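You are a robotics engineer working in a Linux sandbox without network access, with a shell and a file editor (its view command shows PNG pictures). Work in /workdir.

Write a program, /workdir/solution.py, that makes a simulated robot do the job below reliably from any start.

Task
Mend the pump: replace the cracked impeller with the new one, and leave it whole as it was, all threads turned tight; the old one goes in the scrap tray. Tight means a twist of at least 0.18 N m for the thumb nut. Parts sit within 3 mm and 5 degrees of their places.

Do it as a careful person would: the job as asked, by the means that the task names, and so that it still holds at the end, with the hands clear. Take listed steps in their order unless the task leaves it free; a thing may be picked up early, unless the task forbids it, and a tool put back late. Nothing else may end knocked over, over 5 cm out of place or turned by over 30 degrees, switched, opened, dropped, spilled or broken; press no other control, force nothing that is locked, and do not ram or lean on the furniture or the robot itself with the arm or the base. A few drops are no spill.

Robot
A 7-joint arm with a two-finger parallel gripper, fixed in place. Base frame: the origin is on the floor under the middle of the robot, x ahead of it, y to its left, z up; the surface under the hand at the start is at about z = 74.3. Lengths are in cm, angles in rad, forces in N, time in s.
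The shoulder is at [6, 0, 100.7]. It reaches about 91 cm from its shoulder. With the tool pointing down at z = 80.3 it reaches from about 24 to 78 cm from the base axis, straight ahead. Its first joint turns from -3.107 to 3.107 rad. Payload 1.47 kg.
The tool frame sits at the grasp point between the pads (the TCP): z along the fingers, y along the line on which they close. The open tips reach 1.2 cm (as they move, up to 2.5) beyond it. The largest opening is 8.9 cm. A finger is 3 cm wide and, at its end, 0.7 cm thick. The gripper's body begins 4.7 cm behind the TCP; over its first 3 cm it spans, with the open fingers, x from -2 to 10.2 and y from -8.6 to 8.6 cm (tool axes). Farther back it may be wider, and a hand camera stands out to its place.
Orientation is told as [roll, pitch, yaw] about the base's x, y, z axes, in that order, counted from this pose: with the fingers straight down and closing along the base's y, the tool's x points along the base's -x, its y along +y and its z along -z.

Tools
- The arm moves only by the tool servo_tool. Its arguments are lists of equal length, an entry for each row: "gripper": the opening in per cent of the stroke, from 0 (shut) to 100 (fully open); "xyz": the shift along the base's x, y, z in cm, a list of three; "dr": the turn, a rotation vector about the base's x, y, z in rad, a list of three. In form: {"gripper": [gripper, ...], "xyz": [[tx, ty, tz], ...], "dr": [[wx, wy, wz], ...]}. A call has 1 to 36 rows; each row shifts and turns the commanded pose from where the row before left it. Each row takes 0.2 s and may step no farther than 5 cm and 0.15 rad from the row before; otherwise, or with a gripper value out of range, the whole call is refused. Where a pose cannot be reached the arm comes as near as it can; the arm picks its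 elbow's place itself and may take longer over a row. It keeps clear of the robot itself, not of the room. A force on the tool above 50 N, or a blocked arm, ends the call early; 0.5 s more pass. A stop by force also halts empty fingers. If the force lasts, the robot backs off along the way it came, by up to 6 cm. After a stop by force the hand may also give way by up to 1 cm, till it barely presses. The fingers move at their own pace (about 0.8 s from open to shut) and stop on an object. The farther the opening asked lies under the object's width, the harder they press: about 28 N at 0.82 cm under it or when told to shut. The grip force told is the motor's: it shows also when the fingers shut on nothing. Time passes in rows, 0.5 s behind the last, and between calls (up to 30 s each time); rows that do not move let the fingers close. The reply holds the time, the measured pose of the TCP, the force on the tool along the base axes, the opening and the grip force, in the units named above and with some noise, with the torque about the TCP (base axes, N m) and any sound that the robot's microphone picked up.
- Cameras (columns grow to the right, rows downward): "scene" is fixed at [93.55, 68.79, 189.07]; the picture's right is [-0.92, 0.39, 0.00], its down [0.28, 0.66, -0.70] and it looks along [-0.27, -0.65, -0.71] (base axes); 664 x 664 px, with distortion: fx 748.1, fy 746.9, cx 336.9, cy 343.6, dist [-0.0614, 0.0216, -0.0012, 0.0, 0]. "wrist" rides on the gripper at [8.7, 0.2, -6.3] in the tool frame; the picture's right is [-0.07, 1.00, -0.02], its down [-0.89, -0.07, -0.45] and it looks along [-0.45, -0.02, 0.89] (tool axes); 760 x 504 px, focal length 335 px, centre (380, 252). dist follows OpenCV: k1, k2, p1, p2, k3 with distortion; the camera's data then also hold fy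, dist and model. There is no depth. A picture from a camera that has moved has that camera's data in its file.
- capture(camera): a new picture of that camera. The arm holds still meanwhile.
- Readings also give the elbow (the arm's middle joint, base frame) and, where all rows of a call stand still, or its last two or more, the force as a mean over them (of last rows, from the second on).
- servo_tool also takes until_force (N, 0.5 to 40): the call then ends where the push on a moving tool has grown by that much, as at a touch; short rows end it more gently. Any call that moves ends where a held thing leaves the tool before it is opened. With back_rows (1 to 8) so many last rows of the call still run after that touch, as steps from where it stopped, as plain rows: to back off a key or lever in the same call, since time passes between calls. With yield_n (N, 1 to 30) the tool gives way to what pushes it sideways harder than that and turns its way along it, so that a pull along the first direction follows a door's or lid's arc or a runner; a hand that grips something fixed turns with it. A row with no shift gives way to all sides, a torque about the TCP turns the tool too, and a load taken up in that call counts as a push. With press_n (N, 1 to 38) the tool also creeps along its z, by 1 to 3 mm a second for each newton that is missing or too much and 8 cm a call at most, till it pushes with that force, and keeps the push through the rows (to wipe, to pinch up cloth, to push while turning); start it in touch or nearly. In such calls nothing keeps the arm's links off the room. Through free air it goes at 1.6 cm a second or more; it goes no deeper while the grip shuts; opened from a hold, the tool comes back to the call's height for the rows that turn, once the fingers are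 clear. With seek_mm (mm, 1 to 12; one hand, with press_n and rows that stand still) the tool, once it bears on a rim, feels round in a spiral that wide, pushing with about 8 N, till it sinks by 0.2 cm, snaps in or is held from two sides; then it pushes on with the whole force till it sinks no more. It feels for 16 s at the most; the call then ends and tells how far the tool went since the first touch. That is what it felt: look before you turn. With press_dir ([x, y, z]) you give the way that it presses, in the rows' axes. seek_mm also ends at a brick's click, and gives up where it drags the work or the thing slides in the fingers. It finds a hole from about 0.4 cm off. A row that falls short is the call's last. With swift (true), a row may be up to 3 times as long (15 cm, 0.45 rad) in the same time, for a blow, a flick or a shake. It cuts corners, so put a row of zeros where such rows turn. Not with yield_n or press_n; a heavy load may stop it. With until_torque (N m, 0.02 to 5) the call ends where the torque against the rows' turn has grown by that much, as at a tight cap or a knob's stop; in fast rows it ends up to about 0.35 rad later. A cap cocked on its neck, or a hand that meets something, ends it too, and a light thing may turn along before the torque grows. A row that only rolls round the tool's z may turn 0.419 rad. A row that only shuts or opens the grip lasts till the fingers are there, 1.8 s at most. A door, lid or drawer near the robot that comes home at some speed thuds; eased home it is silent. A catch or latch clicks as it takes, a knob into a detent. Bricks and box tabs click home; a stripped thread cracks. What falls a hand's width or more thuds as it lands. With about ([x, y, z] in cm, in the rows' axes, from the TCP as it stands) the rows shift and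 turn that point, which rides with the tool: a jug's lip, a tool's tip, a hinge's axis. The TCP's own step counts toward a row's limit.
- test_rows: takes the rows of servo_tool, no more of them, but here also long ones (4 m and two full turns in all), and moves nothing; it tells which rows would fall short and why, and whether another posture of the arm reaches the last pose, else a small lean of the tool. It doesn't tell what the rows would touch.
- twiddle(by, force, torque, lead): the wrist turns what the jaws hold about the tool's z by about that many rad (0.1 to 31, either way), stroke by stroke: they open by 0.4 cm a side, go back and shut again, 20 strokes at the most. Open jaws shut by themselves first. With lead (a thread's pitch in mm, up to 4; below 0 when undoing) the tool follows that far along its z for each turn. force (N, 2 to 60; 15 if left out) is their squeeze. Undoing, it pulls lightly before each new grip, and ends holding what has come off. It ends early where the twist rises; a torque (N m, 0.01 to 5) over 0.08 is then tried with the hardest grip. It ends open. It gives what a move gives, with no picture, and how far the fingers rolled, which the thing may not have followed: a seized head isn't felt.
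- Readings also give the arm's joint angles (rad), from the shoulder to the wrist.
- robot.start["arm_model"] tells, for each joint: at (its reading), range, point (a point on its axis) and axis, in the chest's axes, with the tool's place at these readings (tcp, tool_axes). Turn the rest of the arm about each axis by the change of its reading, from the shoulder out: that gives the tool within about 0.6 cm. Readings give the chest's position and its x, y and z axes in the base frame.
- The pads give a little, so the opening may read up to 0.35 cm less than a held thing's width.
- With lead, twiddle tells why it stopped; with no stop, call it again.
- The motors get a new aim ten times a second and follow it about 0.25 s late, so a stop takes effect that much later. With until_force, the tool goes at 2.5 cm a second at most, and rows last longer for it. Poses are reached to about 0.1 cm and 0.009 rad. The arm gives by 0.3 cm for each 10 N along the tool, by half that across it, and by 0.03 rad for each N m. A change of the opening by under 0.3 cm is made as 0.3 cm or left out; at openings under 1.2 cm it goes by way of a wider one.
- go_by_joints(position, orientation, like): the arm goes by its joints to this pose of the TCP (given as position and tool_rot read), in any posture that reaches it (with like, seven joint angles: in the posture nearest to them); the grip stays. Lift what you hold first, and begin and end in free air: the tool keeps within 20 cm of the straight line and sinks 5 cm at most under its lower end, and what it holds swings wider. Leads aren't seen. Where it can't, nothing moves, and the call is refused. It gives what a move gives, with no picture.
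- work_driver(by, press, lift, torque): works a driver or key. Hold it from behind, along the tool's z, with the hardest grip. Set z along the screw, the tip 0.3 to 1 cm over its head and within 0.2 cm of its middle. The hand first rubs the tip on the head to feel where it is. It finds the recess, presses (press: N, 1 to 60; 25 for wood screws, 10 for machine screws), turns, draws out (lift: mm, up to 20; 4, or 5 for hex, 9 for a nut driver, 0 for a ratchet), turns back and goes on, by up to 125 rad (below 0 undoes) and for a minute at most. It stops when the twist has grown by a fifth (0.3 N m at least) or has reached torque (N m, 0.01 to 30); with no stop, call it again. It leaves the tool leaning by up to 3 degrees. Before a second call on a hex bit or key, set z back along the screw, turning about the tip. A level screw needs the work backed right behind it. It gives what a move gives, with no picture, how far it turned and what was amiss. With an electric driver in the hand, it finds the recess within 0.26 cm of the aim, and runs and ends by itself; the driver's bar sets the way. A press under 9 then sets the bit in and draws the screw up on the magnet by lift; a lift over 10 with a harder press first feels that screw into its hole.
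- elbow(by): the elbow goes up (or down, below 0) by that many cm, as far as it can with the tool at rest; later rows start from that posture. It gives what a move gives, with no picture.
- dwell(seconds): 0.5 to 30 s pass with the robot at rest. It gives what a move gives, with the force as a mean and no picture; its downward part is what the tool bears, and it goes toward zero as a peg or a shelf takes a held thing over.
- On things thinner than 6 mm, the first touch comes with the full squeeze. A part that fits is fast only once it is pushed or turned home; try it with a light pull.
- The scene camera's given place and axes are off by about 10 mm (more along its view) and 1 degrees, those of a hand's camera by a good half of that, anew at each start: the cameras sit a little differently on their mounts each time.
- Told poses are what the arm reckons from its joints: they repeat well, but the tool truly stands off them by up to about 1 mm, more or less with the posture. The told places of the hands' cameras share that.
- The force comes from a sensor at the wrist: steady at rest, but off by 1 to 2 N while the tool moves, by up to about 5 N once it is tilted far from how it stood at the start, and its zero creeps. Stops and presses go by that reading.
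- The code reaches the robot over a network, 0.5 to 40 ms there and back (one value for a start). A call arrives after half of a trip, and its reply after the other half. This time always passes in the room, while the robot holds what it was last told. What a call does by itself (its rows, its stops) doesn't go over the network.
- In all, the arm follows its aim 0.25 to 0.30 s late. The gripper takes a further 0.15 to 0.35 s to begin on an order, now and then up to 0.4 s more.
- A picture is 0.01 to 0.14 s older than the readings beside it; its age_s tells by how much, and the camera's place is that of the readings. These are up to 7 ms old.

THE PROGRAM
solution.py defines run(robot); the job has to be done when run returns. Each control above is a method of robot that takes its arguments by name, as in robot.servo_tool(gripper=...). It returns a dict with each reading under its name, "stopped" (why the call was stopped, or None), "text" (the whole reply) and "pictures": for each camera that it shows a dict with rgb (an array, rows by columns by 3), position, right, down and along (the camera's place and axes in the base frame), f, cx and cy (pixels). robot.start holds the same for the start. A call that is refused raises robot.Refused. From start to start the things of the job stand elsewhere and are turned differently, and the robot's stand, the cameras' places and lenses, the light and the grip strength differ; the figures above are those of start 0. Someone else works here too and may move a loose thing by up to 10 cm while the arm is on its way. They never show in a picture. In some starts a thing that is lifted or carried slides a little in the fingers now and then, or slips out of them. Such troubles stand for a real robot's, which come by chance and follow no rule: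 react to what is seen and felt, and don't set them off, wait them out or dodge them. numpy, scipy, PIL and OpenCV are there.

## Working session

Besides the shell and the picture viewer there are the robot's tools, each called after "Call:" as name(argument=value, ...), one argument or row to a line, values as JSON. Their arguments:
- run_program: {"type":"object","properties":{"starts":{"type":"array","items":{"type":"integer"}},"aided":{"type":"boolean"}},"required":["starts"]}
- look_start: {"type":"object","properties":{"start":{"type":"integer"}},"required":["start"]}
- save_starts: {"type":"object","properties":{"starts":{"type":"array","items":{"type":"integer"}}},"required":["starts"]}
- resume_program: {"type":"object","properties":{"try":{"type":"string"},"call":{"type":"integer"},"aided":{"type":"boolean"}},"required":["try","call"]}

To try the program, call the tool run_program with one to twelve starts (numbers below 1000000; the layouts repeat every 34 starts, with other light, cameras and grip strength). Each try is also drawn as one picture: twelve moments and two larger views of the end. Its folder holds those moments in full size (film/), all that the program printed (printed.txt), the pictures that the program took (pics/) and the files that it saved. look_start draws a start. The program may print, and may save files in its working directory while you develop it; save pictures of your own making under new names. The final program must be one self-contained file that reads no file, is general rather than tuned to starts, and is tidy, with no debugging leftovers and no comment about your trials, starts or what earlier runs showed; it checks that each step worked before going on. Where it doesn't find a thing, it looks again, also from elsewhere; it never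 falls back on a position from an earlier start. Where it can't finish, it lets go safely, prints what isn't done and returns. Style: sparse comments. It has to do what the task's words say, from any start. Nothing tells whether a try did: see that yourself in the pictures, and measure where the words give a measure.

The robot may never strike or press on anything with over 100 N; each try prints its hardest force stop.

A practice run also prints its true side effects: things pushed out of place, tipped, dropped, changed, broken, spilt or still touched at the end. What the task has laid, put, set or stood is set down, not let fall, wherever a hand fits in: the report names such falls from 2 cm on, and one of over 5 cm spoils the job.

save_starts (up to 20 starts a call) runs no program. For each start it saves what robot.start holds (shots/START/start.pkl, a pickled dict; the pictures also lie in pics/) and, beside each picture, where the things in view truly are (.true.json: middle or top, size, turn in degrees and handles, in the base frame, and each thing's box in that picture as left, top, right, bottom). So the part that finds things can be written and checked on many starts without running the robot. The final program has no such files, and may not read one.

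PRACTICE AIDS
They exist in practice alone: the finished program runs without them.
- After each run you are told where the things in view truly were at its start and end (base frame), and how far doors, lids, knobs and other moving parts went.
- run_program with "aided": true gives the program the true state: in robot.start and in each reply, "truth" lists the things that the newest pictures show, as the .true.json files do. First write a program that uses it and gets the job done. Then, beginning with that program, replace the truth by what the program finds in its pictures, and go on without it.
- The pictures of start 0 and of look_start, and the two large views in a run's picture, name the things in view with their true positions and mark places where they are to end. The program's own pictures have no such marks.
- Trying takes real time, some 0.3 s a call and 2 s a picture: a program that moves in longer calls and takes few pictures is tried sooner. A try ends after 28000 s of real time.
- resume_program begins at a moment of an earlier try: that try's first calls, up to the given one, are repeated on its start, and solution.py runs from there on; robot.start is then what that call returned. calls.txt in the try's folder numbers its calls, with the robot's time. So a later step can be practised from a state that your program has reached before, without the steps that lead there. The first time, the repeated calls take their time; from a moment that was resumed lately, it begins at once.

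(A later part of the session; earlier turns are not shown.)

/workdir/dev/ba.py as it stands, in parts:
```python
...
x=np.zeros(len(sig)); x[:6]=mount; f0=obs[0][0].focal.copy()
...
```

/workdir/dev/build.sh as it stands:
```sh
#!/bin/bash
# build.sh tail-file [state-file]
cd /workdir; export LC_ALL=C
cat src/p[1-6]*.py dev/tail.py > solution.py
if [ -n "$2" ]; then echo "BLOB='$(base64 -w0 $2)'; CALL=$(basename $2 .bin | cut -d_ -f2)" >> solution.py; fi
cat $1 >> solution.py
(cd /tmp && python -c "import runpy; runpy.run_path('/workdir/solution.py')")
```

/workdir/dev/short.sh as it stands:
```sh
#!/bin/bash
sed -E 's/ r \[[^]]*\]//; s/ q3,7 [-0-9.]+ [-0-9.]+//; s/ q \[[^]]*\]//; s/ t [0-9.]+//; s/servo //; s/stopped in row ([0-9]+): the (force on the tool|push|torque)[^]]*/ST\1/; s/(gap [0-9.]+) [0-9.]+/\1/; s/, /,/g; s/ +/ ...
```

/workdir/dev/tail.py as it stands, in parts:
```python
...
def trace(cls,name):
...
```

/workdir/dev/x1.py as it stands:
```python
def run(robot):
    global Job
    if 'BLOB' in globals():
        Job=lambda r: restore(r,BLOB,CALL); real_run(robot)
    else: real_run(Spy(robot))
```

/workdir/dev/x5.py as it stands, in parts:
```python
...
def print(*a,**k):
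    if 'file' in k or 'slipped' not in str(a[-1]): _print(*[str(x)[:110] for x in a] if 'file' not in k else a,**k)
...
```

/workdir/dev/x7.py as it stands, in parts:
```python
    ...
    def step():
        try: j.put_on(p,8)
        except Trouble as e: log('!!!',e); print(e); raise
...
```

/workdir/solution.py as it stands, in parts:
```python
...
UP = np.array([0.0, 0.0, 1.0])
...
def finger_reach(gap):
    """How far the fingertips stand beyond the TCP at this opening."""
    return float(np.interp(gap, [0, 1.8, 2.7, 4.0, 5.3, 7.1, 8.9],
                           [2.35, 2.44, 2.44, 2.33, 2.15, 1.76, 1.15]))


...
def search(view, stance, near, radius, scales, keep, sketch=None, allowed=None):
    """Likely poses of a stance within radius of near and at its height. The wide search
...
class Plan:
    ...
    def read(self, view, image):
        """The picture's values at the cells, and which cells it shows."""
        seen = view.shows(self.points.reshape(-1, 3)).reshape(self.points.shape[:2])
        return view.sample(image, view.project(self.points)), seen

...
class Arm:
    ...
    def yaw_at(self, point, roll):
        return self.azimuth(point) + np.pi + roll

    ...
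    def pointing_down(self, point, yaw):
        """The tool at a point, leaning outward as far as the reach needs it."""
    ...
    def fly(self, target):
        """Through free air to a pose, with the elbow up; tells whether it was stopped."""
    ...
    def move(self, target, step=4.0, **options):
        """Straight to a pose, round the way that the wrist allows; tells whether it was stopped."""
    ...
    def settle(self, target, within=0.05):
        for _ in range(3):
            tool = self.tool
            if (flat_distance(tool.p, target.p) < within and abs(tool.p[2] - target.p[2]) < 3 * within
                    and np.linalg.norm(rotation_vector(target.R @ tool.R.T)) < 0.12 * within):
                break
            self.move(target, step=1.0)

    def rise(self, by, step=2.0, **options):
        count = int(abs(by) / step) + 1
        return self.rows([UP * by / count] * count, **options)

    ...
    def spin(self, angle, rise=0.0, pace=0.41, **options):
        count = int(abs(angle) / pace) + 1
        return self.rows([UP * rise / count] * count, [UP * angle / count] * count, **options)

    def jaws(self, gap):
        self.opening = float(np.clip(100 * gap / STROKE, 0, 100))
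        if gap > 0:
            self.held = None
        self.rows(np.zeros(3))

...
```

```bash
cd /workdir && cp dev/final_v3.py solution.py && cat >> solution.py <<'E'


def run(robot):
    arm = Arm.__new__(Arm)
    arm.robot, arm.reading = robot, robot.start
    arm.shoulder = np.array(robot.start["chest position"], float) + [6.0, 0.0, 0.0]
    arm.opening, arm.held, arm.tare = 42.0, None, np.zeros(3)
    for xy in ([48.2, -38.4], [38.6, -47.2]):
        p = np.array(xy + [89.2 - 0.8 + 0.35 + finger_reach(2.56)])
        yaw = arm.yaw_at(p, 1.5)
        arm.jaws(3.8)
        arm.fly(arm.pointing_down(p + UP * 8, yaw))
        arm.settle(arm.pointing_down(p + UP * 2.5, yaw), 0.1)
        print("met", arm.move(arm.pointing_down(p, yaw), step=0.3, until_force=4))
        arm.settle(arm.pointing_down(p, yaw))
        arm.jaws(0)
        r0, t0 = arm.roll, arm.reading["ft_torque"][2]
        arm.spin(-1.0, pace=0.03, until_torque=0.2)
        print("gap", arm.gap, "turned", round(arm.roll - r0, 3), "twist", round(arm.reading["ft_torque"][2] - t0, 3), arm.reading["stopped"])
        arm.jaws(3.8)
        arm.rise(8, step=1.0)
E
```

```text
(no output)
```

Call:
resume_program(
  try="050_start8009",
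  call=561,
)

```text
start 8009: the program ran to its end; ended at 1292 s after 23 calls; force stops 0; side effects: none; picture: runs/051_start8009/film.png
truly, at the start (base frame, cm): new impeller middle [30.7, -38.9, 74.5], turned 128.0 degrees; pump housing middle [41.9, -41.2, 87.4], turned -137.0 degrees; pump strainer middle [43.4, -42.8, 89.2], turned -137.0 degrees; thumb nut middle [48.2, -38.4, 89.2], turned -137.0 degrees; thumb nut middle [38.6, -47.2, 89.2], turned -137.0 degrees; sump scrap top [32.1, -62.4, 73.5], turned -53.0 degrees
truly, at the end (base frame, cm): pump housing middle [41.9, -41.2, 87.4], turned -137.0 degrees; pump strainer middle [43.5, -42.8, 89.2], turned -137.0 degrees; thumb nut middle [48.2, -38.4, 89.2], turned -122.0 degrees; thumb nut middle [38.6, -47.2, 89.2], turned 50.0 degrees; cracked impeller middle [32.0, -62.6, 74.8], turned -167.0 degrees; sump scrap top [32.1, -62.4, 73.5], turned -53.0 degrees; scrap tray middle [32.1, -62.4, 74.4], turned -53.0 degrees; leaflet middle [71.6, -47.7, 86.1], turned -125.0 degrees
met False
gap 2.56 turned -0.015 twist -0.24 stopped in row 3: the torque grew by the amount asked; the commanded pose is now the measured one
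met False
gap 2.59 turned -0.004 twist -0.11 stopped in row 2: the torque grew by the amount asked; the commanded pose is now the measured one
```

```bash
cd /workdir && python3 - <<'E'
s=open('solution.py').read()
a=s.index('        arm.spin(-1.0, pace=0.03'); b=s.index('        arm.jaws(3.8)',a)
s=s[:a]+'''        trace = [("zero", t0)]
        for _ in range(30):
            arm.spin(-0.012)
            trace.append((round(float(arm.roll - r0), 3), arm.reading["ft_torque"][2]))
            if abs(arm.reading["ft_torque"][2]) > 0.2:
                break
        print(trace)
'''+s[b:]
open('solution.py','w').write(s)
E
```

```text
(no output)
```

Call:
resume_program(
  try="050_start8009",
  call=561,
)

```text
start 8009: the program ran to its end; ended at 1294 s after 22 calls; force stops 0; side effects: none; picture: runs/052_start8009/film.png
truly, at the start (base frame, cm): new impeller middle [30.7, -38.9, 74.5], turned 128.0 degrees; pump housing middle [41.9, -41.2, 87.4], turned -137.0 degrees; pump strainer middle [43.4, -42.8, 89.2], turned -137.0 degrees; thumb nut middle [48.2, -38.4, 89.2], turned -137.0 degrees; thumb nut middle [38.6, -47.2, 89.2], turned -137.0 degrees; sump scrap top [32.1, -62.4, 73.5], turned -53.0 degrees
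truly, at the end (base frame, cm): pump housing middle [41.9, -41.2, 87.4], turned -137.0 degrees; pump strainer middle [43.5, -42.8, 89.2], turned -137.0 degrees; thumb nut middle [48.2, -38.4, 89.2], turned -122.0 degrees; thumb nut middle [38.6, -47.2, 89.2], turned 50.0 degrees; cracked impeller middle [32.0, -62.6, 74.8], turned -167.0 degrees; sump scrap top [32.1, -62.4, 73.5], turned -53.0 degrees; scrap tray middle [32.1, -62.4, 74.4], turned -53.0 degrees; leaflet middle [71.6, -47.7, 86.1], turned -125.0 degrees
met False
[('zero', -0.01), (-0.001, 0.25)]
met False
[('zero', 0.02), (0.0, 0.19), (-0.015, 0.37)]
```

```bash
cd /workdir && cp dev/final_v3.py solution.py && md5sum solution.py runs/050_start8000/solution.py
```

```text
19ac524f3749f4a81b0bf1c12f8a96a7  solution.py
19ac524f3749f4a81b0bf1c12f8a96a7  runs/050_start8000/solution.py
```

Call:
run_program(
  starts=[8012,8013,8014,8015,8016,8017,8018,8019,8020,8021,8022],
)

```text
start 8012: the program ran to its end; ended at 1012 s after 531 calls; force stops 0; side effects: none; picture: runs/053_start8012/film.png
truly, at the start (base frame, cm): new impeller middle [19.6, -52.3, 75.8], turned -34.0 degrees; pump housing middle [45.1, -43.1, 89.0], turned -145.0 degrees; pump strainer middle [46.4, -45.0, 90.9], turned -145.0 degrees; thumb nut middle [51.9, -41.2, 90.8], turned -145.0 degrees; thumb nut middle [41.0, -48.8, 90.8], turned -145.0 degrees; sump scrap top [37.0, -63.9, 74.8], turned -133.0 degrees
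truly, at the end (base frame, cm): pump housing middle [45.2, -43.1, 89.0], turned -145.0 degrees; pump strainer middle [46.5, -45.0, 90.9], turned -145.0 degrees; thumb nut middle [51.9, -41.2, 90.8], turned -64.0 degrees; thumb nut middle [41.0, -48.8, 90.8], turned -55.0 degrees; cracked impeller middle [36.9, -63.9, 76.1], turned -115.0 degrees; sump scrap top [37.0, -63.9, 74.8], turned -133.0 degrees; scrap tray middle [37.0, -63.9, 75.6], turned -133.0 degrees
The pump is mended, and the cracked impeller is in the scrap tray.

start 8013: the program ran to its end; ended at 1046 s after 558 calls; force stops 0; side effects: none; picture: runs/053_start8013/film.png
truly, at the start (base frame, cm): new impeller middle [32.7, -38.7, 75.6], turned -136.0 degrees; pump housing middle [45.0, -41.2, 88.8], turned -139.0 degrees; pump strainer middle [46.5, -42.9, 90.6], turned -139.0 degrees; thumb nut middle [51.5, -38.6, 90.6], turned -139.0 degrees; thumb nut middle [41.6, -47.3, 90.6], turned -139.0 degrees; sump scrap top [24.7, -50.6, 74.6], turned 19.0 degrees; scrap tray middle [24.7, -50.6, 75.5], turned 19.0 degrees
truly, at the end (base frame, cm): pump housing middle [45.0, -41.3, 88.8], turned -138.0 degrees; pump strainer middle [46.5, -43.0, 90.6], turned -138.0 degrees; thumb nut middle [51.5, -38.6, 90.6], turned 80.0 degrees; thumb nut middle [41.6, -47.3, 90.6], turned 75.0 degrees; cracked impeller middle [24.7, -50.7, 76.0], turned -108.0 degrees; sump scrap top [24.7, -50.6, 74.7], turned 19.0 degrees; scrap tray middle [24.7, -50.6, 75.5], turned 19.0 degrees; leaflet middle [74.8, -50.1, 86.5], turned -128.0 degrees
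The pump is mended, and the cracked impeller is in the scrap tray.

start 8014: the program ran to its end; ended at 992 s after 536 calls; force stops 0; side effects: none; picture: runs/053_start8014/film.png
truly, at the start (base frame, cm): new impeller middle [15.6, -53.5, 74.3], turned 76.0 degrees; pump housing middle [44.5, -52.4, 86.1], turned -148.0 degrees; pump strainer middle [45.6, -54.2, 87.8], turned -148.0 degrees; thumb nut middle [50.6, -51.0, 87.8], turned -148.0 degrees; thumb nut middle [40.5, -57.3, 87.8], turned -148.0 degrees; sump scrap top [29.6, -65.7, 73.4], turned -115.0 degrees
truly, at the end (base frame, cm): pump housing middle [44.4, -52.4, 86.1], turned -148.0 degrees; pump strainer middle [45.5, -54.2, 87.8], turned -148.0 degrees; thumb nut middle [50.6, -51.0, 87.8], turned 55.0 degrees; thumb nut middle [40.5, -57.3, 87.8], turned 60.0 degrees; cracked impeller middle [29.6, -65.8, 74.7], turned -28.0 degrees; sump scrap top [29.6, -65.7, 73.4], turned -115.0 degrees; scrap tray middle [29.6, -65.7, 74.3], turned -115.0 degrees; leaflet middle [77.6, -57.7, 86.3], turned -155.0 degrees
The pump is mended, and the cracked impeller is in the scrap tray.

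start 8015: the program ran to its end; ended at 969 s after 524 calls; force stops 1, the hardest at 50 N; side effects: none; picture: runs/053_start8015/film.png
truly, at the start (base frame, cm): new impeller middle [43.5, -49.9, 74.4], turned -7.0 degrees; pump housing middle [56.9, -31.9, 86.2], turned -128.0 degrees; pump strainer middle [58.6, -33.2, 87.9], turned -128.0 degrees; thumb nut middle [62.2, -28.5, 87.8], turned -128.0 degrees; thumb nut middle [54.9, -37.9, 87.8], turned -128.0 degrees; sump scrap top [54.8, -59.0, 73.6], turned -114.0 degrees
truly, at the end (base frame, cm): pump housing middle [57.0, -32.0, 86.2], turned -128.0 degrees; pump strainer middle [58.6, -33.2, 87.9], turned -128.0 degrees; thumb nut middle [62.2, -28.5, 87.8], turned -38.0 degrees; thumb nut middle [54.9, -37.9, 87.8], turned -27.0 degrees; cracked impeller middle [54.6, -58.8, 74.8], turned -94.0 degrees; sump scrap top [54.8, -59.0, 73.6], turned -114.0 degrees; scrap tray middle [54.8, -59.0, 74.4], turned -114.0 degrees
The pump is mended, and the cracked impeller is in the scrap tray.

start 8016: the program ran to its end; ended at 941 s after 500 calls; force stops 0; side effects: none; picture: runs/053_start8016/film.png
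truly, at the start (base frame, cm): new impeller middle [50.4, -13.5, 75.9], turned 51.0 degrees; pump housing middle [57.7, -25.0, 88.8], turned -132.0 degrees; pump strainer middle [59.4, -26.5, 90.7], turned -132.0 degrees; thumb nut middle [63.7, -21.7, 90.6], turned -132.0 degrees; thumb nut middle [55.1, -31.4, 90.6], turned -132.0 degrees; sump scrap top [46.6, -40.0, 75.0], turned -98.0 degrees; scrap tray middle [46.6, -40.0, 75.8], turned -98.0 degrees
truly, at the end (base frame, cm): pump housing middle [57.8, -25.1, 88.8], turned -132.0 degrees; pump strainer middle [59.5, -26.6, 90.7], turned -132.0 degrees; thumb nut middle [63.7, -21.7, 90.6], turned 151.0 degrees; thumb nut middle [55.1, -31.4, 90.6], turned 148.0 degrees; cracked impeller middle [46.4, -40.2, 76.3], turned -12.0 degrees; sump scrap top [46.6, -40.0, 75.0], turned -98.0 degrees; scrap tray middle [46.6, -40.0, 75.8], turned -98.0 degrees
The pump is mended, and the cracked impeller is in the scrap tray.

start 8017: the program ran to its end; ended at 1072 s after 526 calls; force stops 0; side effects: none; picture: runs/053_start8017/film.png
truly, at the start (base frame, cm): new impeller middle [32.9, -25.4, 75.1], turned -168.0 degrees; pump housing middle [48.6, -35.8, 87.3], turned -136.0 degrees; pump strainer middle [50.1, -37.4, 89.0], turned -136.0 degrees; thumb nut middle [54.4, -33.1, 89.0], turned -136.0 degrees; thumb nut middle [45.7, -41.6, 89.0], turned -136.0 degrees; sump scrap top [25.6, -48.7, 74.3], turned -172.0 degrees; scrap tray middle [25.6, -48.7, 75.1], turned -172.0 degrees
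truly, at the end (base frame, cm): pump housing middle [48.6, -35.8, 87.3], turned -136.0 degrees; pump strainer middle [50.0, -37.4, 89.0], turned -136.0 degrees; thumb nut middle [54.4, -33.1, 89.0], turned -65.0 degrees; thumb nut middle [45.7, -41.6, 89.0], turned -47.0 degrees; cracked impeller middle [25.7, -48.7, 75.5], turned -105.0 degrees; sump scrap top [25.6, -48.7, 74.3], turned -172.0 degrees; scrap tray middle [25.6, -48.7, 75.1], turned -172.0 degrees; leaflet middle [81.8, -41.9, 86.2], turned -149.0 degrees
The pump is mended, and the cracked impeller is in the scrap tray.

start 8018: the program ran to its end; ended at 1094 s after 561 calls; force stops 0; side effects: none; picture: runs/053_start8018/film.png
truly, at the start (base frame, cm): new impeller middle [22.5, -38.6, 75.5], turned 128.0 degrees; pump housing middle [41.4, -44.8, 88.7], turned -140.0 degrees; pump strainer middle [42.8, -46.5, 90.6], turned -140.0 degrees; thumb nut middle [47.9, -42.3, 90.5], turned -140.0 degrees; thumb nut middle [37.8, -50.8, 90.5], turned -140.0 degrees; sump scrap top [29.8, -63.3, 74.6], turned -138.0 degrees
truly, at the end (base frame, cm): pump housing middle [41.3, -44.8, 88.7], turned -140.0 degrees; pump strainer middle [42.9, -46.5, 90.6], turned -140.0 degrees; thumb nut middle [47.9, -42.3, 90.5], turned -70.0 degrees; thumb nut middle [37.8, -50.8, 90.5], turned 144.0 degrees; cracked impeller middle [29.7, -63.5, 75.9], turned -170.0 degrees; sump scrap top [29.8, -63.3, 74.6], turned -138.0 degrees; scrap tray middle [29.8, -63.3, 75.4], turned -138.0 degrees; leaflet middle [74.9, -54.1, 87.1], turned -133.0 degrees
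The pump is mended, and the cracked impeller is in the scrap tray.

start 8019: the program ran to its end; ended at 1125 s after 590 calls; force stops 0; side effects: none; picture: runs/053_start8019/film.png
truly, at the start (base frame, cm): new impeller middle [23.3, -46.1, 75.4], turned 104.0 degrees; pump housing middle [51.0, -37.0, 88.8], turned -131.0 degrees; pump strainer middle [52.8, -38.5, 90.7], turned -131.0 degrees; thumb nut middle [57.2, -33.4, 90.6], turned -131.0 degrees; thumb nut middle [48.3, -43.6, 90.6], turned -131.0 degrees; sump scrap top [38.5, -58.7, 74.4], turned -154.0 degrees
truly, at the end (base frame, cm): pump housing middle [51.0, -36.9, 88.8], turned -131.0 degrees; pump strainer middle [52.8, -38.4, 90.7], turned -131.0 degrees; thumb nut middle [57.2, -33.4, 90.7], turned -91.0 degrees; thumb nut middle [48.3, -43.6, 90.7], turned -96.0 degrees; cracked impeller middle [38.5, -58.5, 75.8], turned -139.0 degrees; sump scrap top [38.5, -58.7, 74.4], turned -154.0 degrees; scrap tray middle [38.5, -58.7, 75.3], turned -154.0 degrees; leaflet middle [84.0, -34.8, 86.6], turned -114.0 degrees
The pump is mended, and the cracked impeller is in the scrap tray.

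start 8020: the program ran to its end; ended at 906 s after 493 calls; force stops 0; side effects: none; picture: runs/053_start8020/film.png
truly, at the start (base frame, cm): new impeller middle [33.5, -35.3, 74.3], turned -27.0 degrees; pump housing middle [57.7, -34.5, 86.2], turned -133.0 degrees; pump strainer middle [59.2, -35.9, 87.8], turned -133.0 degrees; thumb nut middle [63.3, -31.5, 87.8], turned -133.0 degrees; thumb nut middle [55.1, -40.3, 87.8], turned -133.0 degrees; sump scrap top [41.6, -47.3, 73.4], turned 90.0 degrees; scrap tray middle [41.6, -47.3, 74.3], turned 90.0 degrees
truly, at the end (base frame, cm): pump housing middle [57.7, -34.5, 86.2], turned -133.0 degrees; pump strainer middle [59.2, -35.9, 87.9], turned -133.0 degrees; thumb nut middle [63.3, -31.5, 87.8], turned 46.0 degrees; thumb nut middle [55.1, -40.3, 87.8], turned 51.0 degrees; cracked impeller middle [41.7, -47.2, 74.6], turned -103.0 degrees; sump scrap top [41.6, -47.3, 73.4], turned 90.0 degrees; scrap tray middle [41.6, -47.3, 74.3], turned 90.0 degrees; leaflet middle [86.0, -36.1, 85.5], turned -133.0 degrees
The pump is mended, and the cracked impeller is in the scrap tray.

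start 8021: the program ran to its end; ended at 937 s after 495 calls; force stops 0; side effects: none; picture: runs/053_start8021/film.png
truly, at the start (base frame, cm): new impeller middle [12.9, -46.2, 75.4], turned -106.0 degrees; pump housing middle [35.0, -50.4, 88.5], turned -150.0 degrees; pump strainer middle [36.2, -52.4, 90.4], turned -150.0 degrees; thumb nut middle [41.9, -49.0, 90.4], turned -150.0 degrees; thumb nut middle [30.5, -55.7, 90.4], turned -150.0 degrees; sump scrap top [17.9, -61.6, 74.4], turned 139.0 degrees
truly, at the end (base frame, cm): pump housing middle [35.1, -50.4, 88.6], turned -149.0 degrees; pump strainer middle [36.2, -52.4, 90.4], turned -149.0 degrees; thumb nut middle [41.9, -49.0, 90.4], turned -31.0 degrees; thumb nut middle [30.5, -55.7, 90.4], turned -34.0 degrees; cracked impeller middle [18.0, -61.7, 75.7], turned -180.0 degrees; sump scrap top [17.9, -61.6, 74.4], turned 139.0 degrees; scrap tray middle [17.9, -61.6, 75.2], turned 139.0 degrees
The pump is mended, and the cracked impeller is in the scrap tray.

start 8022: the program ran to its end; ended at 996 s after 525 calls; force stops 0; side effects: none; picture: runs/053_start8022/film.png
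truly, at the start (base frame, cm): new impeller middle [23.4, -39.9, 76.2], turned -165.0 degrees; pump housing middle [41.8, -44.2, 88.7], turned -141.0 degrees; pump strainer middle [43.2, -45.9, 90.5], turned -141.0 degrees; thumb nut middle [48.1, -41.9, 90.5], turned -141.0 degrees; thumb nut middle [38.3, -49.9, 90.5], turned -141.0 degrees; sump scrap top [31.5, -60.2, 75.3], turned 50.0 degrees
truly, at the end (base frame, cm): pump housing middle [41.9, -44.2, 88.7], turned -141.0 degrees; pump strainer middle [43.1, -45.8, 90.5], turned -141.0 degrees; thumb nut middle [48.1, -41.9, 90.5], turned 168.0 degrees; thumb nut middle [38.3, -49.9, 90.5], turned -179.0 degrees; cracked impeller middle [31.5, -60.1, 76.6], turned -171.0 degrees; sump scrap top [31.5, -60.2, 75.3], turned 50.0 degrees; scrap tray middle [31.5, -60.2, 76.2], turned 50.0 degrees; leaflet middle [76.4, -43.2, 87.6], turned -134.0 degrees
The pump is mended, and the cracked impeller is in the scrap tray.
```

```bash
cd /workdir && grep -c dwell runs/053_*/calls.txt | sed 's/runs.053_start//; s/.calls.txt//' | paste -s; awk 'NF>4' runs/053_start8015/calls.txt | head; grep -v servo_tool runs/053_start8015/calls.txt | awk '{print $1":"substr($4,1,2)}' | paste -s -d' '; dev/build.sh dev/x1.py
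```

```text
8012:0	8013:0	8014:0	8015:0	8016:0	8017:1	8018:2	8019:0	8020:0	8021:0	8022:0
1:go 2:ca 3:go 4:ca 5:go 6:ca 7:go 8:ca 9:go 10:ca 11:go 12:ca 13:go 14:ca 15:go 16:ca 17:go 23:go 77:go 78:ca 85:go 140:go 141:ca 148:go 158:go 159:ca 166:go 174:go 175:ca 182:go 184:ca 200:go 201:ca 202:go 203:ca 209:go 210:ca 211:go 212:ca 214:go 216:ca 225:go 226:ca 228:ca 281:ca 283:go 284:ca 287:ca 297:go 298:ca 300:ca 319:ca 321:go 322:ca 324:go 326:ca 336:go 337:ca 339:ca 358:ca 360:go 361:ca 363:go 365:ca 375:go 377:ca 425:go 426:ca 428:go 430:ca 440:go 442:ca 486:go 507:go 524:go
```

Call:
run_program(
  starts=[8015],
)

```text
start 8015: the program ran to its end; ended at 970 s after 530 calls; force stops 0; side effects: none; picture: runs/054_start8015/film.png
truly, at the start (base frame, cm): new impeller middle [43.5, -49.9, 74.4], turned -7.0 degrees; pump housing middle [56.9, -31.9, 86.2], turned -128.0 degrees; pump strainer middle [58.6, -33.2, 87.9], turned -128.0 degrees; thumb nut middle [62.2, -28.5, 87.8], turned -128.0 degrees; thumb nut middle [54.9, -37.9, 87.8], turned -128.0 degrees; sump scrap top [54.8, -59.0, 73.6], turned -114.0 degrees
truly, at the end (base frame, cm): pump housing middle [56.9, -31.9, 86.2], turned -128.0 degrees; pump strainer middle [58.6, -33.3, 87.9], turned -128.0 degrees; thumb nut middle [62.2, -28.5, 87.8], turned -5.0 degrees; thumb nut middle [54.9, -37.9, 87.8], turned -4.0 degrees; cracked impeller middle [54.2, -58.6, 74.8], turned -93.0 degrees; sump scrap top [54.8, -58.9, 73.6], turned -114.0 degrees; scrap tray middle [54.8, -58.9, 74.4], turned -114.0 degrees
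The pump is mended, and the cracked impeller is in the scrap tray.
```

```bash
cd /workdir && cp dev/final_v3.py solution.py; python3 - <<'E'
import re
import numpy as np
for l in open('runs/054_start8015/log.txt'):
    if l.startswith('==='): step=l.strip()
    m=re.search(r'#(\d+) servo (\d+) (\[[^\]]*\]).* p \[[^,]*, [^,]*, ([\d.]+)\].* F (\[[^\]]*\])',l)
    if m and np.linalg.norm(eval(m[5]))>22: print(step[9:30],m[1],m[2],m[3],m[4],m[5])
E
sed -n '228,281p' runs/053_start8015/calls.txt | awk '{printf "%s:%.1f ", $1, $2-p; p=$2}'
```

```text
6 fit the new impelle 271 1 [-0.04, 0.03, -0.24, 0.0] 89.53 [-0.7, 0.1, 25.4]
6 fit the new impelle 272 1 [-0.09, 0.05, -0.27, 0.0] 89.53 [0.1, -0.1, 27.4]
6 fit the new impelle 273 1 [-0.06, 0.04, -0.25, 0.0] 89.52 [0.3, 0.4, 30.6]
6 fit the new impelle 274 1 [-0.05, 0.05, -0.25, 0.0] 89.52 [-0.7, -0.2, 33.5]
6 fit the new impelle 275 1 [-0.09, 0.04, -0.26, 0.0] 89.52 [-1.1, 0.3, 36.8]
6 fit the new impelle 276 1 [0.2, -0.13, 0.94, 0.0] 89.52 [0.7, -0.7, 25.7]
228:475.4 229:2.8 230:0.9 231:2.2 232:0.7 233:0.7 234:0.7 235:0.8 236:0.7 237:0.7 238:0.8 239:0.7 240:0.7 241:0.8 242:0.7 243:0.7 244:1.2 245:1.3 246:1.4 247:3.4 248:0.7 249:0.8 250:0.7 251:0.7 252:0.8 253:0.7 254:0.7 255:0.7 256:0.8 257:0.7 258:0.8 259:0.7 260:0.7 261:1.1 262:0.8 263:0.7 264:0.7 265:0.8 266:0.7 267:0.7 268:0.8 269:0.7 270:0.7 271:0.8 272:0.7 273:0.7 274:0.8 275:0.7 276:0.7 277:0.7 278:0.8 279:1.1 280:0.9 281:0.1 
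```

```bash
cd /workdir && python3 - <<'E'
def load(d):
    L=[l.split() for l in open(f'runs/{d}/calls.txt') if l[0].isdigit()]; out=[]; p=0; cur=[]
    for l in L:
        t=float(l[1])
        if l[3]=='servo_tool': cur.append((int(l[0]),round(t-p,1)))
        elif l[3]=='go_by_joints': out.append((int(l[0]),round(t-p,1),cur)); cur=[]
        p=t
    return out
A,B=load('053_start8015'),load('054_start8015'); print(len(A),len(B))
for a,b in zip(A,B):
    da,db=[x[1] for x in a[2]],[x[1] for x in b[2]]
    if abs(a[1]-b[1])>0.8: print('go',a[:2],b[:2])
    if len(da)!=len(db) or any(abs(x-y)>0.55 for x,y in zip(da,db)):
        print('A',a[2][0][0],*da); print('B',b[2][0][0],*db)
E
```

```text
38 41
go (1, 24.4) (1, 20.5)
go (17, 20.9) (17, 16.3)
A 18 1.9 5.3 1.1 8.8 0.9
B 18 1.8 3.8 0.9 7.3 0.9
A 24 2.4 1.0 1.9 1.3 3.4 0.7 0.7 1.2 3.3 1.1 4.1 0.8 0.7 0.7 2.0 3.4 1.3 3.4 0.7 0.7 1.2 3.3 1.3 3.5 0.7 0.7 1.2 3.3 1.3 4.2 0.7 1.5 0.7 2.0 3.3 1.1 4.1 0.8 0.8 2.0 3.3 1.1 3.3 0.8 0.7 1.4 3.3 1.1 3.5 0.7 0.7 1.5 1.4
B 24 2.3 1.0 1.9 1.1 0.9 0.9 1.2 4.1 0.7 1.5 0.8 1.9 3.3 1.4 3.3 0.7 0.8 1.1 3.6 1.3 3.3 0.8 0.7 1.1 3.4 0.9 1.1 3.4 0.7 0.7 1.4 3.3 0.9 1.2 3.3 0.7 1.5 1.9 3.4 1.1 3.3 0.8 0.7 1.1 3.5 1.1 3.3 0.8 0.7 1.1 3.3 1.0 1.3 3.3 0.8 0.7 1.5 1.3
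A 86 2.4 0.9 1.9 1.4 4.1 0.7 1.5 0.8 1.9 3.3 0.9 1.2 3.3 0.7 0.8 1.1 3.5 2.1 4.1 0.7 1.6 0.7 1.9 3.3 1.4 3.3 0.7 0.9 1.4 3.3 1.3 3.4 0.7 0.7 1.2 3.3 1.3 3.5 0.7 0.7 1.4 3.3 1.1 3.4 0.7 0.7 1.2 3.3 1.5 3.5 0.7 0.7 1.6 1.3
B 91 2.4 0.9 1.9 0.9 1.0 0.9 1.3 4.2 0.7 0.7 2.1 3.4 0.9 1.1 3.3 0.8 0.7 1.2 3.5 1.1 4.1 0.8 0.8 1.9 3.4 0.9 1.3 3.4 0.7 0.7 0.8 1.1 3.3 1.0 1.3 3.3 0.8 0.7 1.1 3.4 1.3 3.4 0.8 0.7 1.1 3.4 1.3 4.1 0.7 1.5 1.6 1.1 3.3 1.0 1.1 3.3 0.7 0.8 1.5 1.2
A 149 3.0 0.9 2.2 0.9 0.9 1.9 1.7 1.3 1.3
B 160 3.0 1.0 2.1 0.9 1.0 0.9 1.9 1.7 1.3 1.4
A 160 10.1 3.5 1.3 1.6 1.1 2.1
B 172 9.3 3.2 1.3 1.6 1.1 2.0
A 167 3.4 1.0 1.7 1.1 3.4 1.3 1.4
B 179 2.7 0.9 1.7 1.9 3.5 1.4 1.2
A 183 2.9 0.9 0.9 1.0 1.7 1.3 0.8 0.7 0.7 0.8 0.7 0.7 0.9 0.7 1.4 1.1
B 195 3.0 1.0 0.9 0.9 1.8 1.1 0.9 0.8 0.7 0.7 0.8 0.7 1.5 1.5 1.5 1.1
A 204 9.1 3.7 1.2 1.3 2.1
B 216 9.2 3.1 1.1 1.3 2.1
go (214, 5.9) (226, 1.8)
go (225, 5.0) (235, 3.4)
A 215 7.6 1.5 1.7 1.0 0.9 1.3 1.0 1.7 1.7
B 227 7.6 1.4 1.9 1.3 1.0 1.7 1.8
go (283, 1.5) (283, 3.6)
A 227 4.1 2.8 0.9 2.2 0.7 0.7 0.7 0.8 0.7 0.7 0.8 0.7 0.7 0.8 0.7 0.7 1.2 1.3 1.4 3.4 0.7 0.8 0.7 0.7 0.8 0.7 0.7 0.7 0.8 0.7 0.8 0.7 0.7 1.1 0.8 0.7 0.7 0.8 0.7 0.7 0.8 0.7 0.7 0.8 0.7 0.7 0.8 0.7 0.7 0.7 0.8 1.1 0.9 1.3
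B 237 4.0 2.6 1.0 0.9 0.9 2.0 0.7 0.8 0.7 0.7 0.8 0.7 0.7 0.8 0.7 0.7 0.8 0.7 1.1 1.4 1.1 0.9 3.5 0.7 0.8 0.7 0.7 0.8 0.7 0.7 0.8 0.7 0.7 0.8 0.7 0.7 0.8 0.7 0.7 0.8 0.7 0.7 0.7 1.4 1.1
A 285 1.4 7.2 1.6 1.7 0.9 1.0 0.9 1.3 0.9 1.8 1.7
B 284 3.0 1.3
A 299 4.5 4.1 0.9 0.9 1.0 7.6 1.3 1.3 1.6 1.1 3.2 0.7 0.7 0.8 0.7 0.7 0.8 1.3 1.4 1.4
B 289 1.5 7.2 2.9
A 323 1.4
B 295 2.4
A 325 7.6 4.1 2.1 1.0 0.9 0.9 1.9 0.9 1.8 1.7
B 297 7.2 1.5 1.9 1.0 0.9 0.9 1.4 0.9 1.7 1.8
A 338 3.6 2.8 1.0 0.9 0.9 3.8 1.3 1.6 1.5 1.0 2.5 0.7 0.8 0.7 0.7 0.8 0.7 1.7 1.0 1.3
B 310 4.3 3.7 0.9 0.9 1.0 7.5 1.2 1.3 1.5 1.2 3.1 0.7 0.7 0.8 0.7 0.8 0.7 1.3 1.4 1.4
go (375, 2.4) (347, 1.1)
A 364 7.9 2.5 2.0 0.9 0.9 1.0 1.1 0.9 1.8 1.7
B 336 7.7 3.6 2.1 1.0 0.9 0.9 1.9 0.9 1.8 1.7
A 376 1.7 1.1 0.9 1.1 1.8 0.8 7.7 0.7 0.7 0.8 1.1 3.2 1.3 5.3 1.2 3.3 0.9 1.3 5.0 1.1 3.3 1.4 4.9 1.1 3.4 1.1 6.1 1.2 3.4 0.9 1.4 5.7 1.3 3.4 1.3 6.5 2.1 3.3 1.0 0.9 1.4 3.6 1.2 1.3 1.5 2.8 0.7 1.3
B 349 3.3 2.6 1.0 0.9 0.9 4.1 1.1 1.6 1.5 2.6 0.7 0.7 0.7 0.8 0.7 0.7 1.6 1.0 1.2
go (428, 3.0) (373, 1.1)
A 427 1.5
B 372 2.3
A 429 7.9 2.3 1.9 1.0 0.9 0.9 1.4 0.9 1.7 1.8
B 374 7.9 2.1 1.9 0.9 1.2 0.9 1.7 1.8
go (486, 3.0) (429, 1.4)
A 441 1.7 1.1 1.8 0.8 8.1 0.7 0.8 0.7 1.1 3.2 0.9 1.3 7.0 1.1 3.3 1.4 6.7 1.1 3.4 1.3 4.9 1.2 3.3 1.1 5.8 1.1 3.3 1.3 7.0 1.1 3.5 1.1 6.2 1.1 3.5 1.4 4.7 1.1 1.5 1.4 3.0 0.7 1.3 1.2
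B 384 1.6 1.1 1.0 0.9 1.8 0.7 7.7 0.8 0.7 0.9 1.1 3.1 1.4 6.1 1.1 3.4 1.3 7.3 1.9 3.4 1.3 6.1 1.9 3.3 1.2 6.5 1.9 3.5 1.1 5.7 1.9 3.4 1.3 5.3 1.2 3.3 1.3 3.5 1.6 1.5 1.3 3.1 0.7 1.2
go (507, 1.7) (432, 2.7)
A 487 2.3 1.0 1.9 0.9 1.0 0.9 1.3 2.1 1.1 0.7 1.4 2.0 1.1 1.5 1.3 0.9 1.9 1.5 0.8 1.1
B 431 1.5
go (524, 0.9) (444, 2.4)
A 508 3.2 0.9 2.0 1.3 2.2 1.2 0.9 1.3 0.9 1.1 0.7 1.4 0.9 1.1 1.3 1.2
B 433 8.0 2.1 1.9 0.9 1.0 0.9 1.3 1.0 1.7 1.7
```

```bash
cd /workdir && cat > solution.py <<'E'
def run(robot):
    print(robot.start.get("stopped"), robot.start["position"], robot.start["wrist_force"])
    print(robot.start["text"][:500])
E
```

```text
(no output)
```

Call:
resume_program(
  try="053_start8015",
  call=19,
)

```text
start 8015: the program ran to its end; ended at 74 s after 0 calls; force stops 0; side effects: sump strainer is still touched; picture: runs/055_start8015/film.png
truly, at the start (base frame, cm): new impeller middle [43.5, -49.9, 74.4], turned -7.0 degrees; pump housing middle [56.9, -31.9, 86.2], turned -128.0 degrees; pump strainer middle [58.6, -33.2, 87.9], turned -128.0 degrees; thumb nut middle [62.2, -28.5, 87.8], turned -128.0 degrees; thumb nut middle [54.9, -37.9, 87.8], turned -128.0 degrees; sump scrap top [54.8, -59.0, 73.6], turned -114.0 degrees
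truly, at the end (base frame, cm): new impeller middle [43.5, -49.9, 74.4], turned -7.0 degrees; pump housing middle [56.9, -31.9, 86.2], turned -128.0 degrees; pump strainer middle [58.6, -33.2, 87.9], turned -128.0 degrees; thumb nut middle [62.2, -28.5, 87.8], turned -128.0 degrees; thumb nut middle [54.9, -37.9, 87.8], turned -128.0 degrees; sump scrap top [54.8, -59.0, 73.6], turned -114.0 degrees; scrap tray middle [54.8, -59.0, 74.4], turned -114.0 degrees; leaflet middle [93.6, -26.6, 85.5], turned -134.0 degrees
stopped in row 24: the force on the tool changed by as much as was asked; the commanded pose now lies on the row's line, as far along as the tool got [58.59, -33.16, 91.56] [-0.2, 0.4, 0.5]
t: 73.6
position: [58.59, -33.16, 91.56]
tool_rot: [-0.003, 0.0, -2.229]
wrist_force: [-0.2, 0.4, 0.5]
ft_torque: [-0.02, 0.03, 0.0]
finger_gap: 0.0
gripper_force: 21.6
joint angles: [-0.592, 0.565, 0.04, 1.41, -0.021, 1.169, -1.463]
elbow: [22.79, -11.09, 122.61]
joints allow a turn about the tool's z of: [4.887, -1.745]
chest position: [0.01, -0.0, 100.7]
chest axes: [[1.0, 0.0, 0.0], [0.0, 1.0, 0.0], [0.0, 0.0, 1.0]]
stopped in row 24: the force on the tool changed by as much as was asked; th
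```

Call:
resume_program(
  try="053_start8015",
  call=281,
)

```text
start 8015: the program ran to its end; ended at 521 s after 0 calls; force stops 2, the hardest at 50 N; side effects: none; picture: runs/056_start8015/film.png
truly, at the start (base frame, cm): new impeller middle [43.5, -49.9, 74.4], turned -7.0 degrees; pump housing middle [56.9, -31.9, 86.2], turned -128.0 degrees; pump strainer middle [58.6, -33.2, 87.9], turned -128.0 degrees; thumb nut middle [62.2, -28.5, 87.8], turned -128.0 degrees; thumb nut middle [54.9, -37.9, 87.8], turned -128.0 degrees; sump scrap top [54.8, -59.0, 73.6], turned -114.0 degrees
truly, at the end (base frame, cm): new impeller middle [58.6, -33.2, 85.9], turned -130.0 degrees; pump housing middle [45.6, -20.5, 74.9], turned -128.0 degrees; pump strainer middle [68.9, -13.4, 74.5], turned -128.0 degrees; thumb nut middle [61.8, -12.7, 74.0], turned 102.0 degrees; thumb nut middle [56.2, -13.5, 74.0], turned 122.0 degrees; cracked impeller middle [54.6, -58.8, 74.8], turned -94.0 degrees; sump scrap top [54.8, -59.0, 73.6], turned -114.0 degrees; scrap tray middle [54.8, -59.0, 74.4], turned -114.0 degrees; leaflet middle [93.6, -26.6, 85.5], turned -134.0 degrees
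None [59.23, -33.64, 93.32] [0.1, 0.3, -0.3]
taken
```

```bash
cd /workdir && cat > solution.py <<'E'
def run(robot):
    print(robot.start.get("stopped"), robot.start.get("position"), robot.start.get("wrist_force"))
E
```

```text
(no output)
```

Call:
resume_program(
  try="053_start8015",
  call=246,
)

```text
start 8015: the program ran to its end; ended at 494 s after 0 calls; force stops 0; side effects: none; picture: runs/057_start8015/film.png
truly, at the start (base frame, cm): new impeller middle [43.5, -49.9, 74.4], turned -7.0 degrees; pump housing middle [56.9, -31.9, 86.2], turned -128.0 degrees; pump strainer middle [58.6, -33.2, 87.9], turned -128.0 degrees; thumb nut middle [62.2, -28.5, 87.8], turned -128.0 degrees; thumb nut middle [54.9, -37.9, 87.8], turned -128.0 degrees; sump scrap top [54.8, -59.0, 73.6], turned -114.0 degrees
truly, at the end (base frame, cm): new impeller middle [58.5, -33.2, 86.5], turned -129.0 degrees; pump housing middle [45.6, -20.5, 74.9], turned -128.0 degrees; pump strainer middle [68.9, -13.4, 74.5], turned -128.0 degrees; thumb nut middle [61.8, -12.7, 74.0], turned 102.0 degrees; thumb nut middle [56.2, -13.5, 74.0], turned 122.0 degrees; cracked impeller middle [54.6, -58.8, 74.8], turned -94.0 degrees; sump scrap top [54.8, -59.0, 73.6], turned -114.0 degrees; scrap tray middle [54.8, -59.0, 74.4], turned -114.0 degrees; leaflet middle [93.6, -26.6, 85.5], turned -134.0 degrees
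None [58.67, -33.14, 91.22] [-0.1, 0.0, -0.6]
```

```bash
cd /workdir && grep -E "^  #2(4[1-9]|[5-7][0-9]) " runs/054_start8015/log.txt | sed -E 's/ r \[[^]]*\]//; s/ q \[[^]]*\]//; s/ t [0-9.]+//; s/ T [-0-9.]+//; s/servo //' | cut -c1-125
```

```text
  #241 2 [-0.04, 0.06, 0.04, 0.01]  p [58.55, -33.04, 90.5] F [0.1, 0.1, -0.2] gap 1.65 28.3 
  #242 2 [0.04, -0.03, -0.05, -0.0]  p [58.65, -33.08, 90.38] F [0.1, 0.4, -0.6] gap 1.65 27.7 
  #243 22 [0.0, 0.0, -2.2, 0.0] {'_force': 3.0} p [58.6, -33.04, 89.94] F [0.1, 0.3, 0.0] gap 1.65 27.9 ['stopped in row 7: t
  #244 1 [-0.06, 0.05, -0.26, 0.0]  p [58.6, -33.04, 89.94] F [-1.0, 0.8, 3.1] gap 1.65 27.9 
  #245 1 [-0.1, 0.07, -0.28, 0.0]  p [58.62, -33.06, 89.84] F [0.1, 0.5, 4.4] gap 1.65 28.1 
  #246 1 [-0.06, 0.06, -0.26, 0.0]  p [58.56, -33.05, 89.75] F [0.7, -0.6, 6.8] gap 1.65 27.8 
  #247 1 [-0.04, 0.02, -0.24, 0.0]  p [58.56, -33.05, 89.72] F [-0.1, -0.1, 9.4] gap 1.65 28.0 
  #248 1 [-0.07, 0.04, -0.25, 0.0]  p [58.55, -33.03, 89.55] F [1.0, -0.4, 10.4] gap 1.65 28.4 
  #249 1 [-0.03, 0.02, -0.24, 0.0]  p [58.55, -33.03, 89.55] F [-0.2, 0.2, 13.1] gap 1.65 28.0 
  #250 1 [-0.07, 0.05, -0.26, 0.0]  p [58.53, -33.03, 89.42] F [0.6, 0.0, 14.3] gap 1.65 27.5 
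  #251 1 [-0.04, 0.04, -0.25, 0.0]  p [58.53, -32.99, 89.34] F [1.9, -1.5, 15.6] gap 1.65 27.9 
  #252 1 [0.01, -0.01, -0.21, 0.0]  p [58.54, -33.0, 89.33] F [-1.4, 0.1, 19.1] gap 1.65 27.7 
  #253 1 [0.18, -0.13, 0.92, 0.0]  p [58.55, -33.01, 89.33] F [2.5, -1.5, 7.3] gap 1.65 27.4 
  #254 1 [0.2, -0.12, 0.53, 0.0]  p [58.59, -33.05, 89.34] F [-0.4, 0.3, 2.7] gap 1.65 27.5 
  #255 1 [0.03, -0.01, 0.18, 0.0]  p [58.6, -33.05, 89.34] F [0.3, 0.1, 0.0] gap 1.65 28.0 
  #256 1 [0.0, 0.0, 0.0, 0.0]  p [58.6, -33.05, 89.34] F [0.2, 0.5, -0.2] gap 3.2 0.1 
  #257 4 [0.0, 0.0, 1.91, -0.0]  p [58.61, -33.04, 91.24] F [-0.1, 0.3, -0.4] gap 3.2 0.1 
  #258 1 [0.0, 0.0, 0.0, 0.0]  p [58.61, -33.04, 91.24] F [0.2, 0.2, -0.4] gap 0.0 21.8 
  #259 2 [-0.03, -0.11, 0.0, -0.0]  p [58.58, -33.14, 91.24] F [0.1, 0.2, -0.4] gap 0.0 21.6 
  #260 23 [0.0, 0.0, -2.27, 0.0] {'_force': 3.0} p [58.58, -33.14, 90.14] F [-0.1, 0.2, 0.6] gap 0.0 21.9 ['stopped in row 15
  #261 1 [-0.07, 0.05, -0.26, 0.0]  p [58.55, -33.13, 90.14] F [0.1, 0.4, 3.8] gap 0.0 21.7 
  #262 1 [-0.06, 0.05, -0.26, 0.0]  p [58.53, -33.13, 90.13] F [1.2, -0.1, 5.6] gap 0.0 21.3 
  #263 1 [-0.02, 0.03, -0.24, 0.0]  p [58.55, -33.12, 90.12] F [0.6, -0.5, 8.3] gap 0.0 21.8 
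  #264 1 [-0.04, 0.02, -0.24, 0.0]  p [58.55, -33.12, 90.12] F [-1.2, 0.7, 12.3] gap 0.0 22.0 
  #265 1 [-0.11, 0.07, -0.28, 0.0]  p [58.54, -33.11, 90.12] F [-1.1, 1.2, 16.0] gap 0.0 22.5 
  #266 1 [-0.11, 0.08, -0.28, 0.0]  p [58.51, -33.09, 90.11] F [-1.0, 0.2, 17.3] gap 0.0 21.4 
  #267 1 [-0.1, 0.05, -0.27, 0.0]  p [58.49, -33.07, 90.03] F [0.2, 0.0, 19.0] gap 0.0 22.3 
  #268 1 [-0.06, 0.04, -0.25, 0.0]  p [58.44, -33.06, 89.82] F [2.0, -0.6, 19.8] gap 0.0 22.3 
  #269 1 [0.01, 0.01, -0.22, 0.0]  p [58.46, -33.05, 89.59] F [1.6, -0.5, 19.7] gap 0.0 21.4 
  #270 1 [-0.01, 0.02, -0.23, 0.0]  p [58.43, -33.08, 89.53] F [0.8, -0.1, 21.6] gap 0.0 22.0 
  #271 1 [-0.04, 0.03, -0.24, 0.0]  p [58.44, -33.07, 89.53] F [-0.7, 0.1, 25.4] gap 0.0 21.9 
  #272 1 [-0.09, 0.05, -0.27, 0.0]  p [58.43, -33.07, 89.53] F [0.1, -0.1, 27.4] gap 0.0 22.3 
  #273 1 [-0.06, 0.04, -0.25, 0.0]  p [58.43, -33.07, 89.52] F [0.3, 0.4, 30.6] gap 0.0 22.2 
  #274 1 [-0.05, 0.05, -0.25, 0.0]  p [58.43, -33.06, 89.52] F [-0.7, -0.2, 33.5] gap 0.0 22.5 
  #275 1 [-0.09, 0.04, -0.26, 0.0]  p [58.42, -33.06, 89.52] F [-1.1, 0.3, 36.8] gap 0.0 22.2 
  #276 1 [0.2, -0.13, 0.94, 0.0]  p [58.44, -33.07, 89.52] F [0.7, -0.7, 25.7] gap 0.0 21.8 
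  #277 1 [0.24, -0.15, 0.95, 0.0]  p [58.46, -33.08, 89.53] F [3.3, -1.9, 13.8] gap 0.0 22.3 
  #278 1 [0.33, -0.2, 0.96, 0.0]  p [58.46, -33.08, 89.54] F [-0.3, 0.2, 5.1] gap 0.0 21.8 
  #279 1 [0.07, -0.04, 0.34, 0.0]  p [58.43, -33.05, 89.55] F [0.3, -0.3, 0.7] gap 0.0 21.6 
```

Call:
resume_program(
  try="053_start8015",
  call=261,
)

```text
start 8015: the program ran to its end; ended at 508 s after 0 calls; force stops 1, the hardest at 50 N; side effects: sump impeller is still touched; picture: runs/058_start8015/film.png
truly, at the start (base frame, cm): new impeller middle [43.5, -49.9, 74.4], turned -7.0 degrees; pump housing middle [56.9, -31.9, 86.2], turned -128.0 degrees; pump strainer middle [58.6, -33.2, 87.9], turned -128.0 degrees; thumb nut middle [62.2, -28.5, 87.8], turned -128.0 degrees; thumb nut middle [54.9, -37.9, 87.8], turned -128.0 degrees; sump scrap top [54.8, -59.0, 73.6], turned -114.0 degrees
truly, at the end (base frame, cm): new impeller middle [58.6, -33.2, 85.9], turned -129.0 degrees; pump housing middle [45.6, -20.5, 74.9], turned -128.0 degrees; pump strainer middle [68.9, -13.4, 74.5], turned -128.0 degrees; thumb nut middle [61.8, -12.7, 74.0], turned 102.0 degrees; thumb nut middle [56.2, -13.5, 74.0], turned 122.0 degrees; cracked impeller middle [54.6, -58.8, 74.8], turned -94.0 degrees; sump scrap top [54.8, -59.0, 73.6], turned -114.0 degrees; scrap tray middle [54.8, -59.0, 74.4], turned -114.0 degrees; leaflet middle [93.6, -26.6, 85.5], turned -134.0 degrees
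stopped in row 1: the force on the tool passed its limit at 50 N (the readings are from after the stop); the commanded pose is now the measured one [58.64, -33.1, 89.54] [-1.5, 0.8, 2.1]
```

Call:
resume_program(
  try="053_start8015",
  call=260,
)

```text
start 8015: the program ran to its end; ended at 507 s after 0 calls; force stops 0; side effects: sump impeller is still touched; picture: runs/059_start8015/film.png
truly, at the start (base frame, cm): new impeller middle [43.5, -49.9, 74.4], turned -7.0 degrees; pump housing middle [56.9, -31.9, 86.2], turned -128.0 degrees; pump strainer middle [58.6, -33.2, 87.9], turned -128.0 degrees; thumb nut middle [62.2, -28.5, 87.8], turned -128.0 degrees; thumb nut middle [54.9, -37.9, 87.8], turned -128.0 degrees; sump scrap top [54.8, -59.0, 73.6], turned -114.0 degrees
truly, at the end (base frame, cm): new impeller middle [58.5, -33.2, 85.9], turned -129.0 degrees; pump housing middle [45.6, -20.5, 74.9], turned -128.0 degrees; pump strainer middle [68.9, -13.4, 74.5], turned -128.0 degrees; thumb nut middle [61.8, -12.7, 74.0], turned 102.0 degrees; thumb nut middle [56.2, -13.5, 74.0], turned 122.0 degrees; cracked impeller middle [54.6, -58.8, 74.8], turned -94.0 degrees; sump scrap top [54.8, -59.0, 73.6], turned -114.0 degrees; scrap tray middle [54.8, -59.0, 74.4], turned -114.0 degrees; leaflet middle [93.6, -26.6, 85.5], turned -134.0 degrees
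None [58.61, -33.08, 89.53] [-1.8, 0.6, 32.0]
```

Call:
resume_program(
  try="053_start8015",
  call=259,
)

```text
start 8015: the program ran to its end; ended at 506 s after 0 calls; force stops 0; side effects: sump impeller is still touched; picture: runs/060_start8015/film.png
truly, at the start (base frame, cm): new impeller middle [43.5, -49.9, 74.4], turned -7.0 degrees; pump housing middle [56.9, -31.9, 86.2], turned -128.0 degrees; pump strainer middle [58.6, -33.2, 87.9], turned -128.0 degrees; thumb nut middle [62.2, -28.5, 87.8], turned -128.0 degrees; thumb nut middle [54.9, -37.9, 87.8], turned -128.0 degrees; sump scrap top [54.8, -59.0, 73.6], turned -114.0 degrees
truly, at the end (base frame, cm): new impeller middle [58.5, -33.2, 85.9], turned -129.0 degrees; pump housing middle [45.6, -20.5, 74.9], turned -128.0 degrees; pump strainer middle [68.9, -13.4, 74.5], turned -128.0 degrees; thumb nut middle [61.8, -12.7, 74.0], turned 102.0 degrees; thumb nut middle [56.2, -13.5, 74.0], turned 122.0 degrees; cracked impeller middle [54.6, -58.8, 74.8], turned -94.0 degrees; sump scrap top [54.8, -59.0, 73.6], turned -114.0 degrees; scrap tray middle [54.8, -59.0, 74.4], turned -114.0 degrees; leaflet middle [93.6, -26.6, 85.5], turned -134.0 degrees
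None [58.61, -33.08, 89.53] [-0.1, 0.5, 28.3]
```

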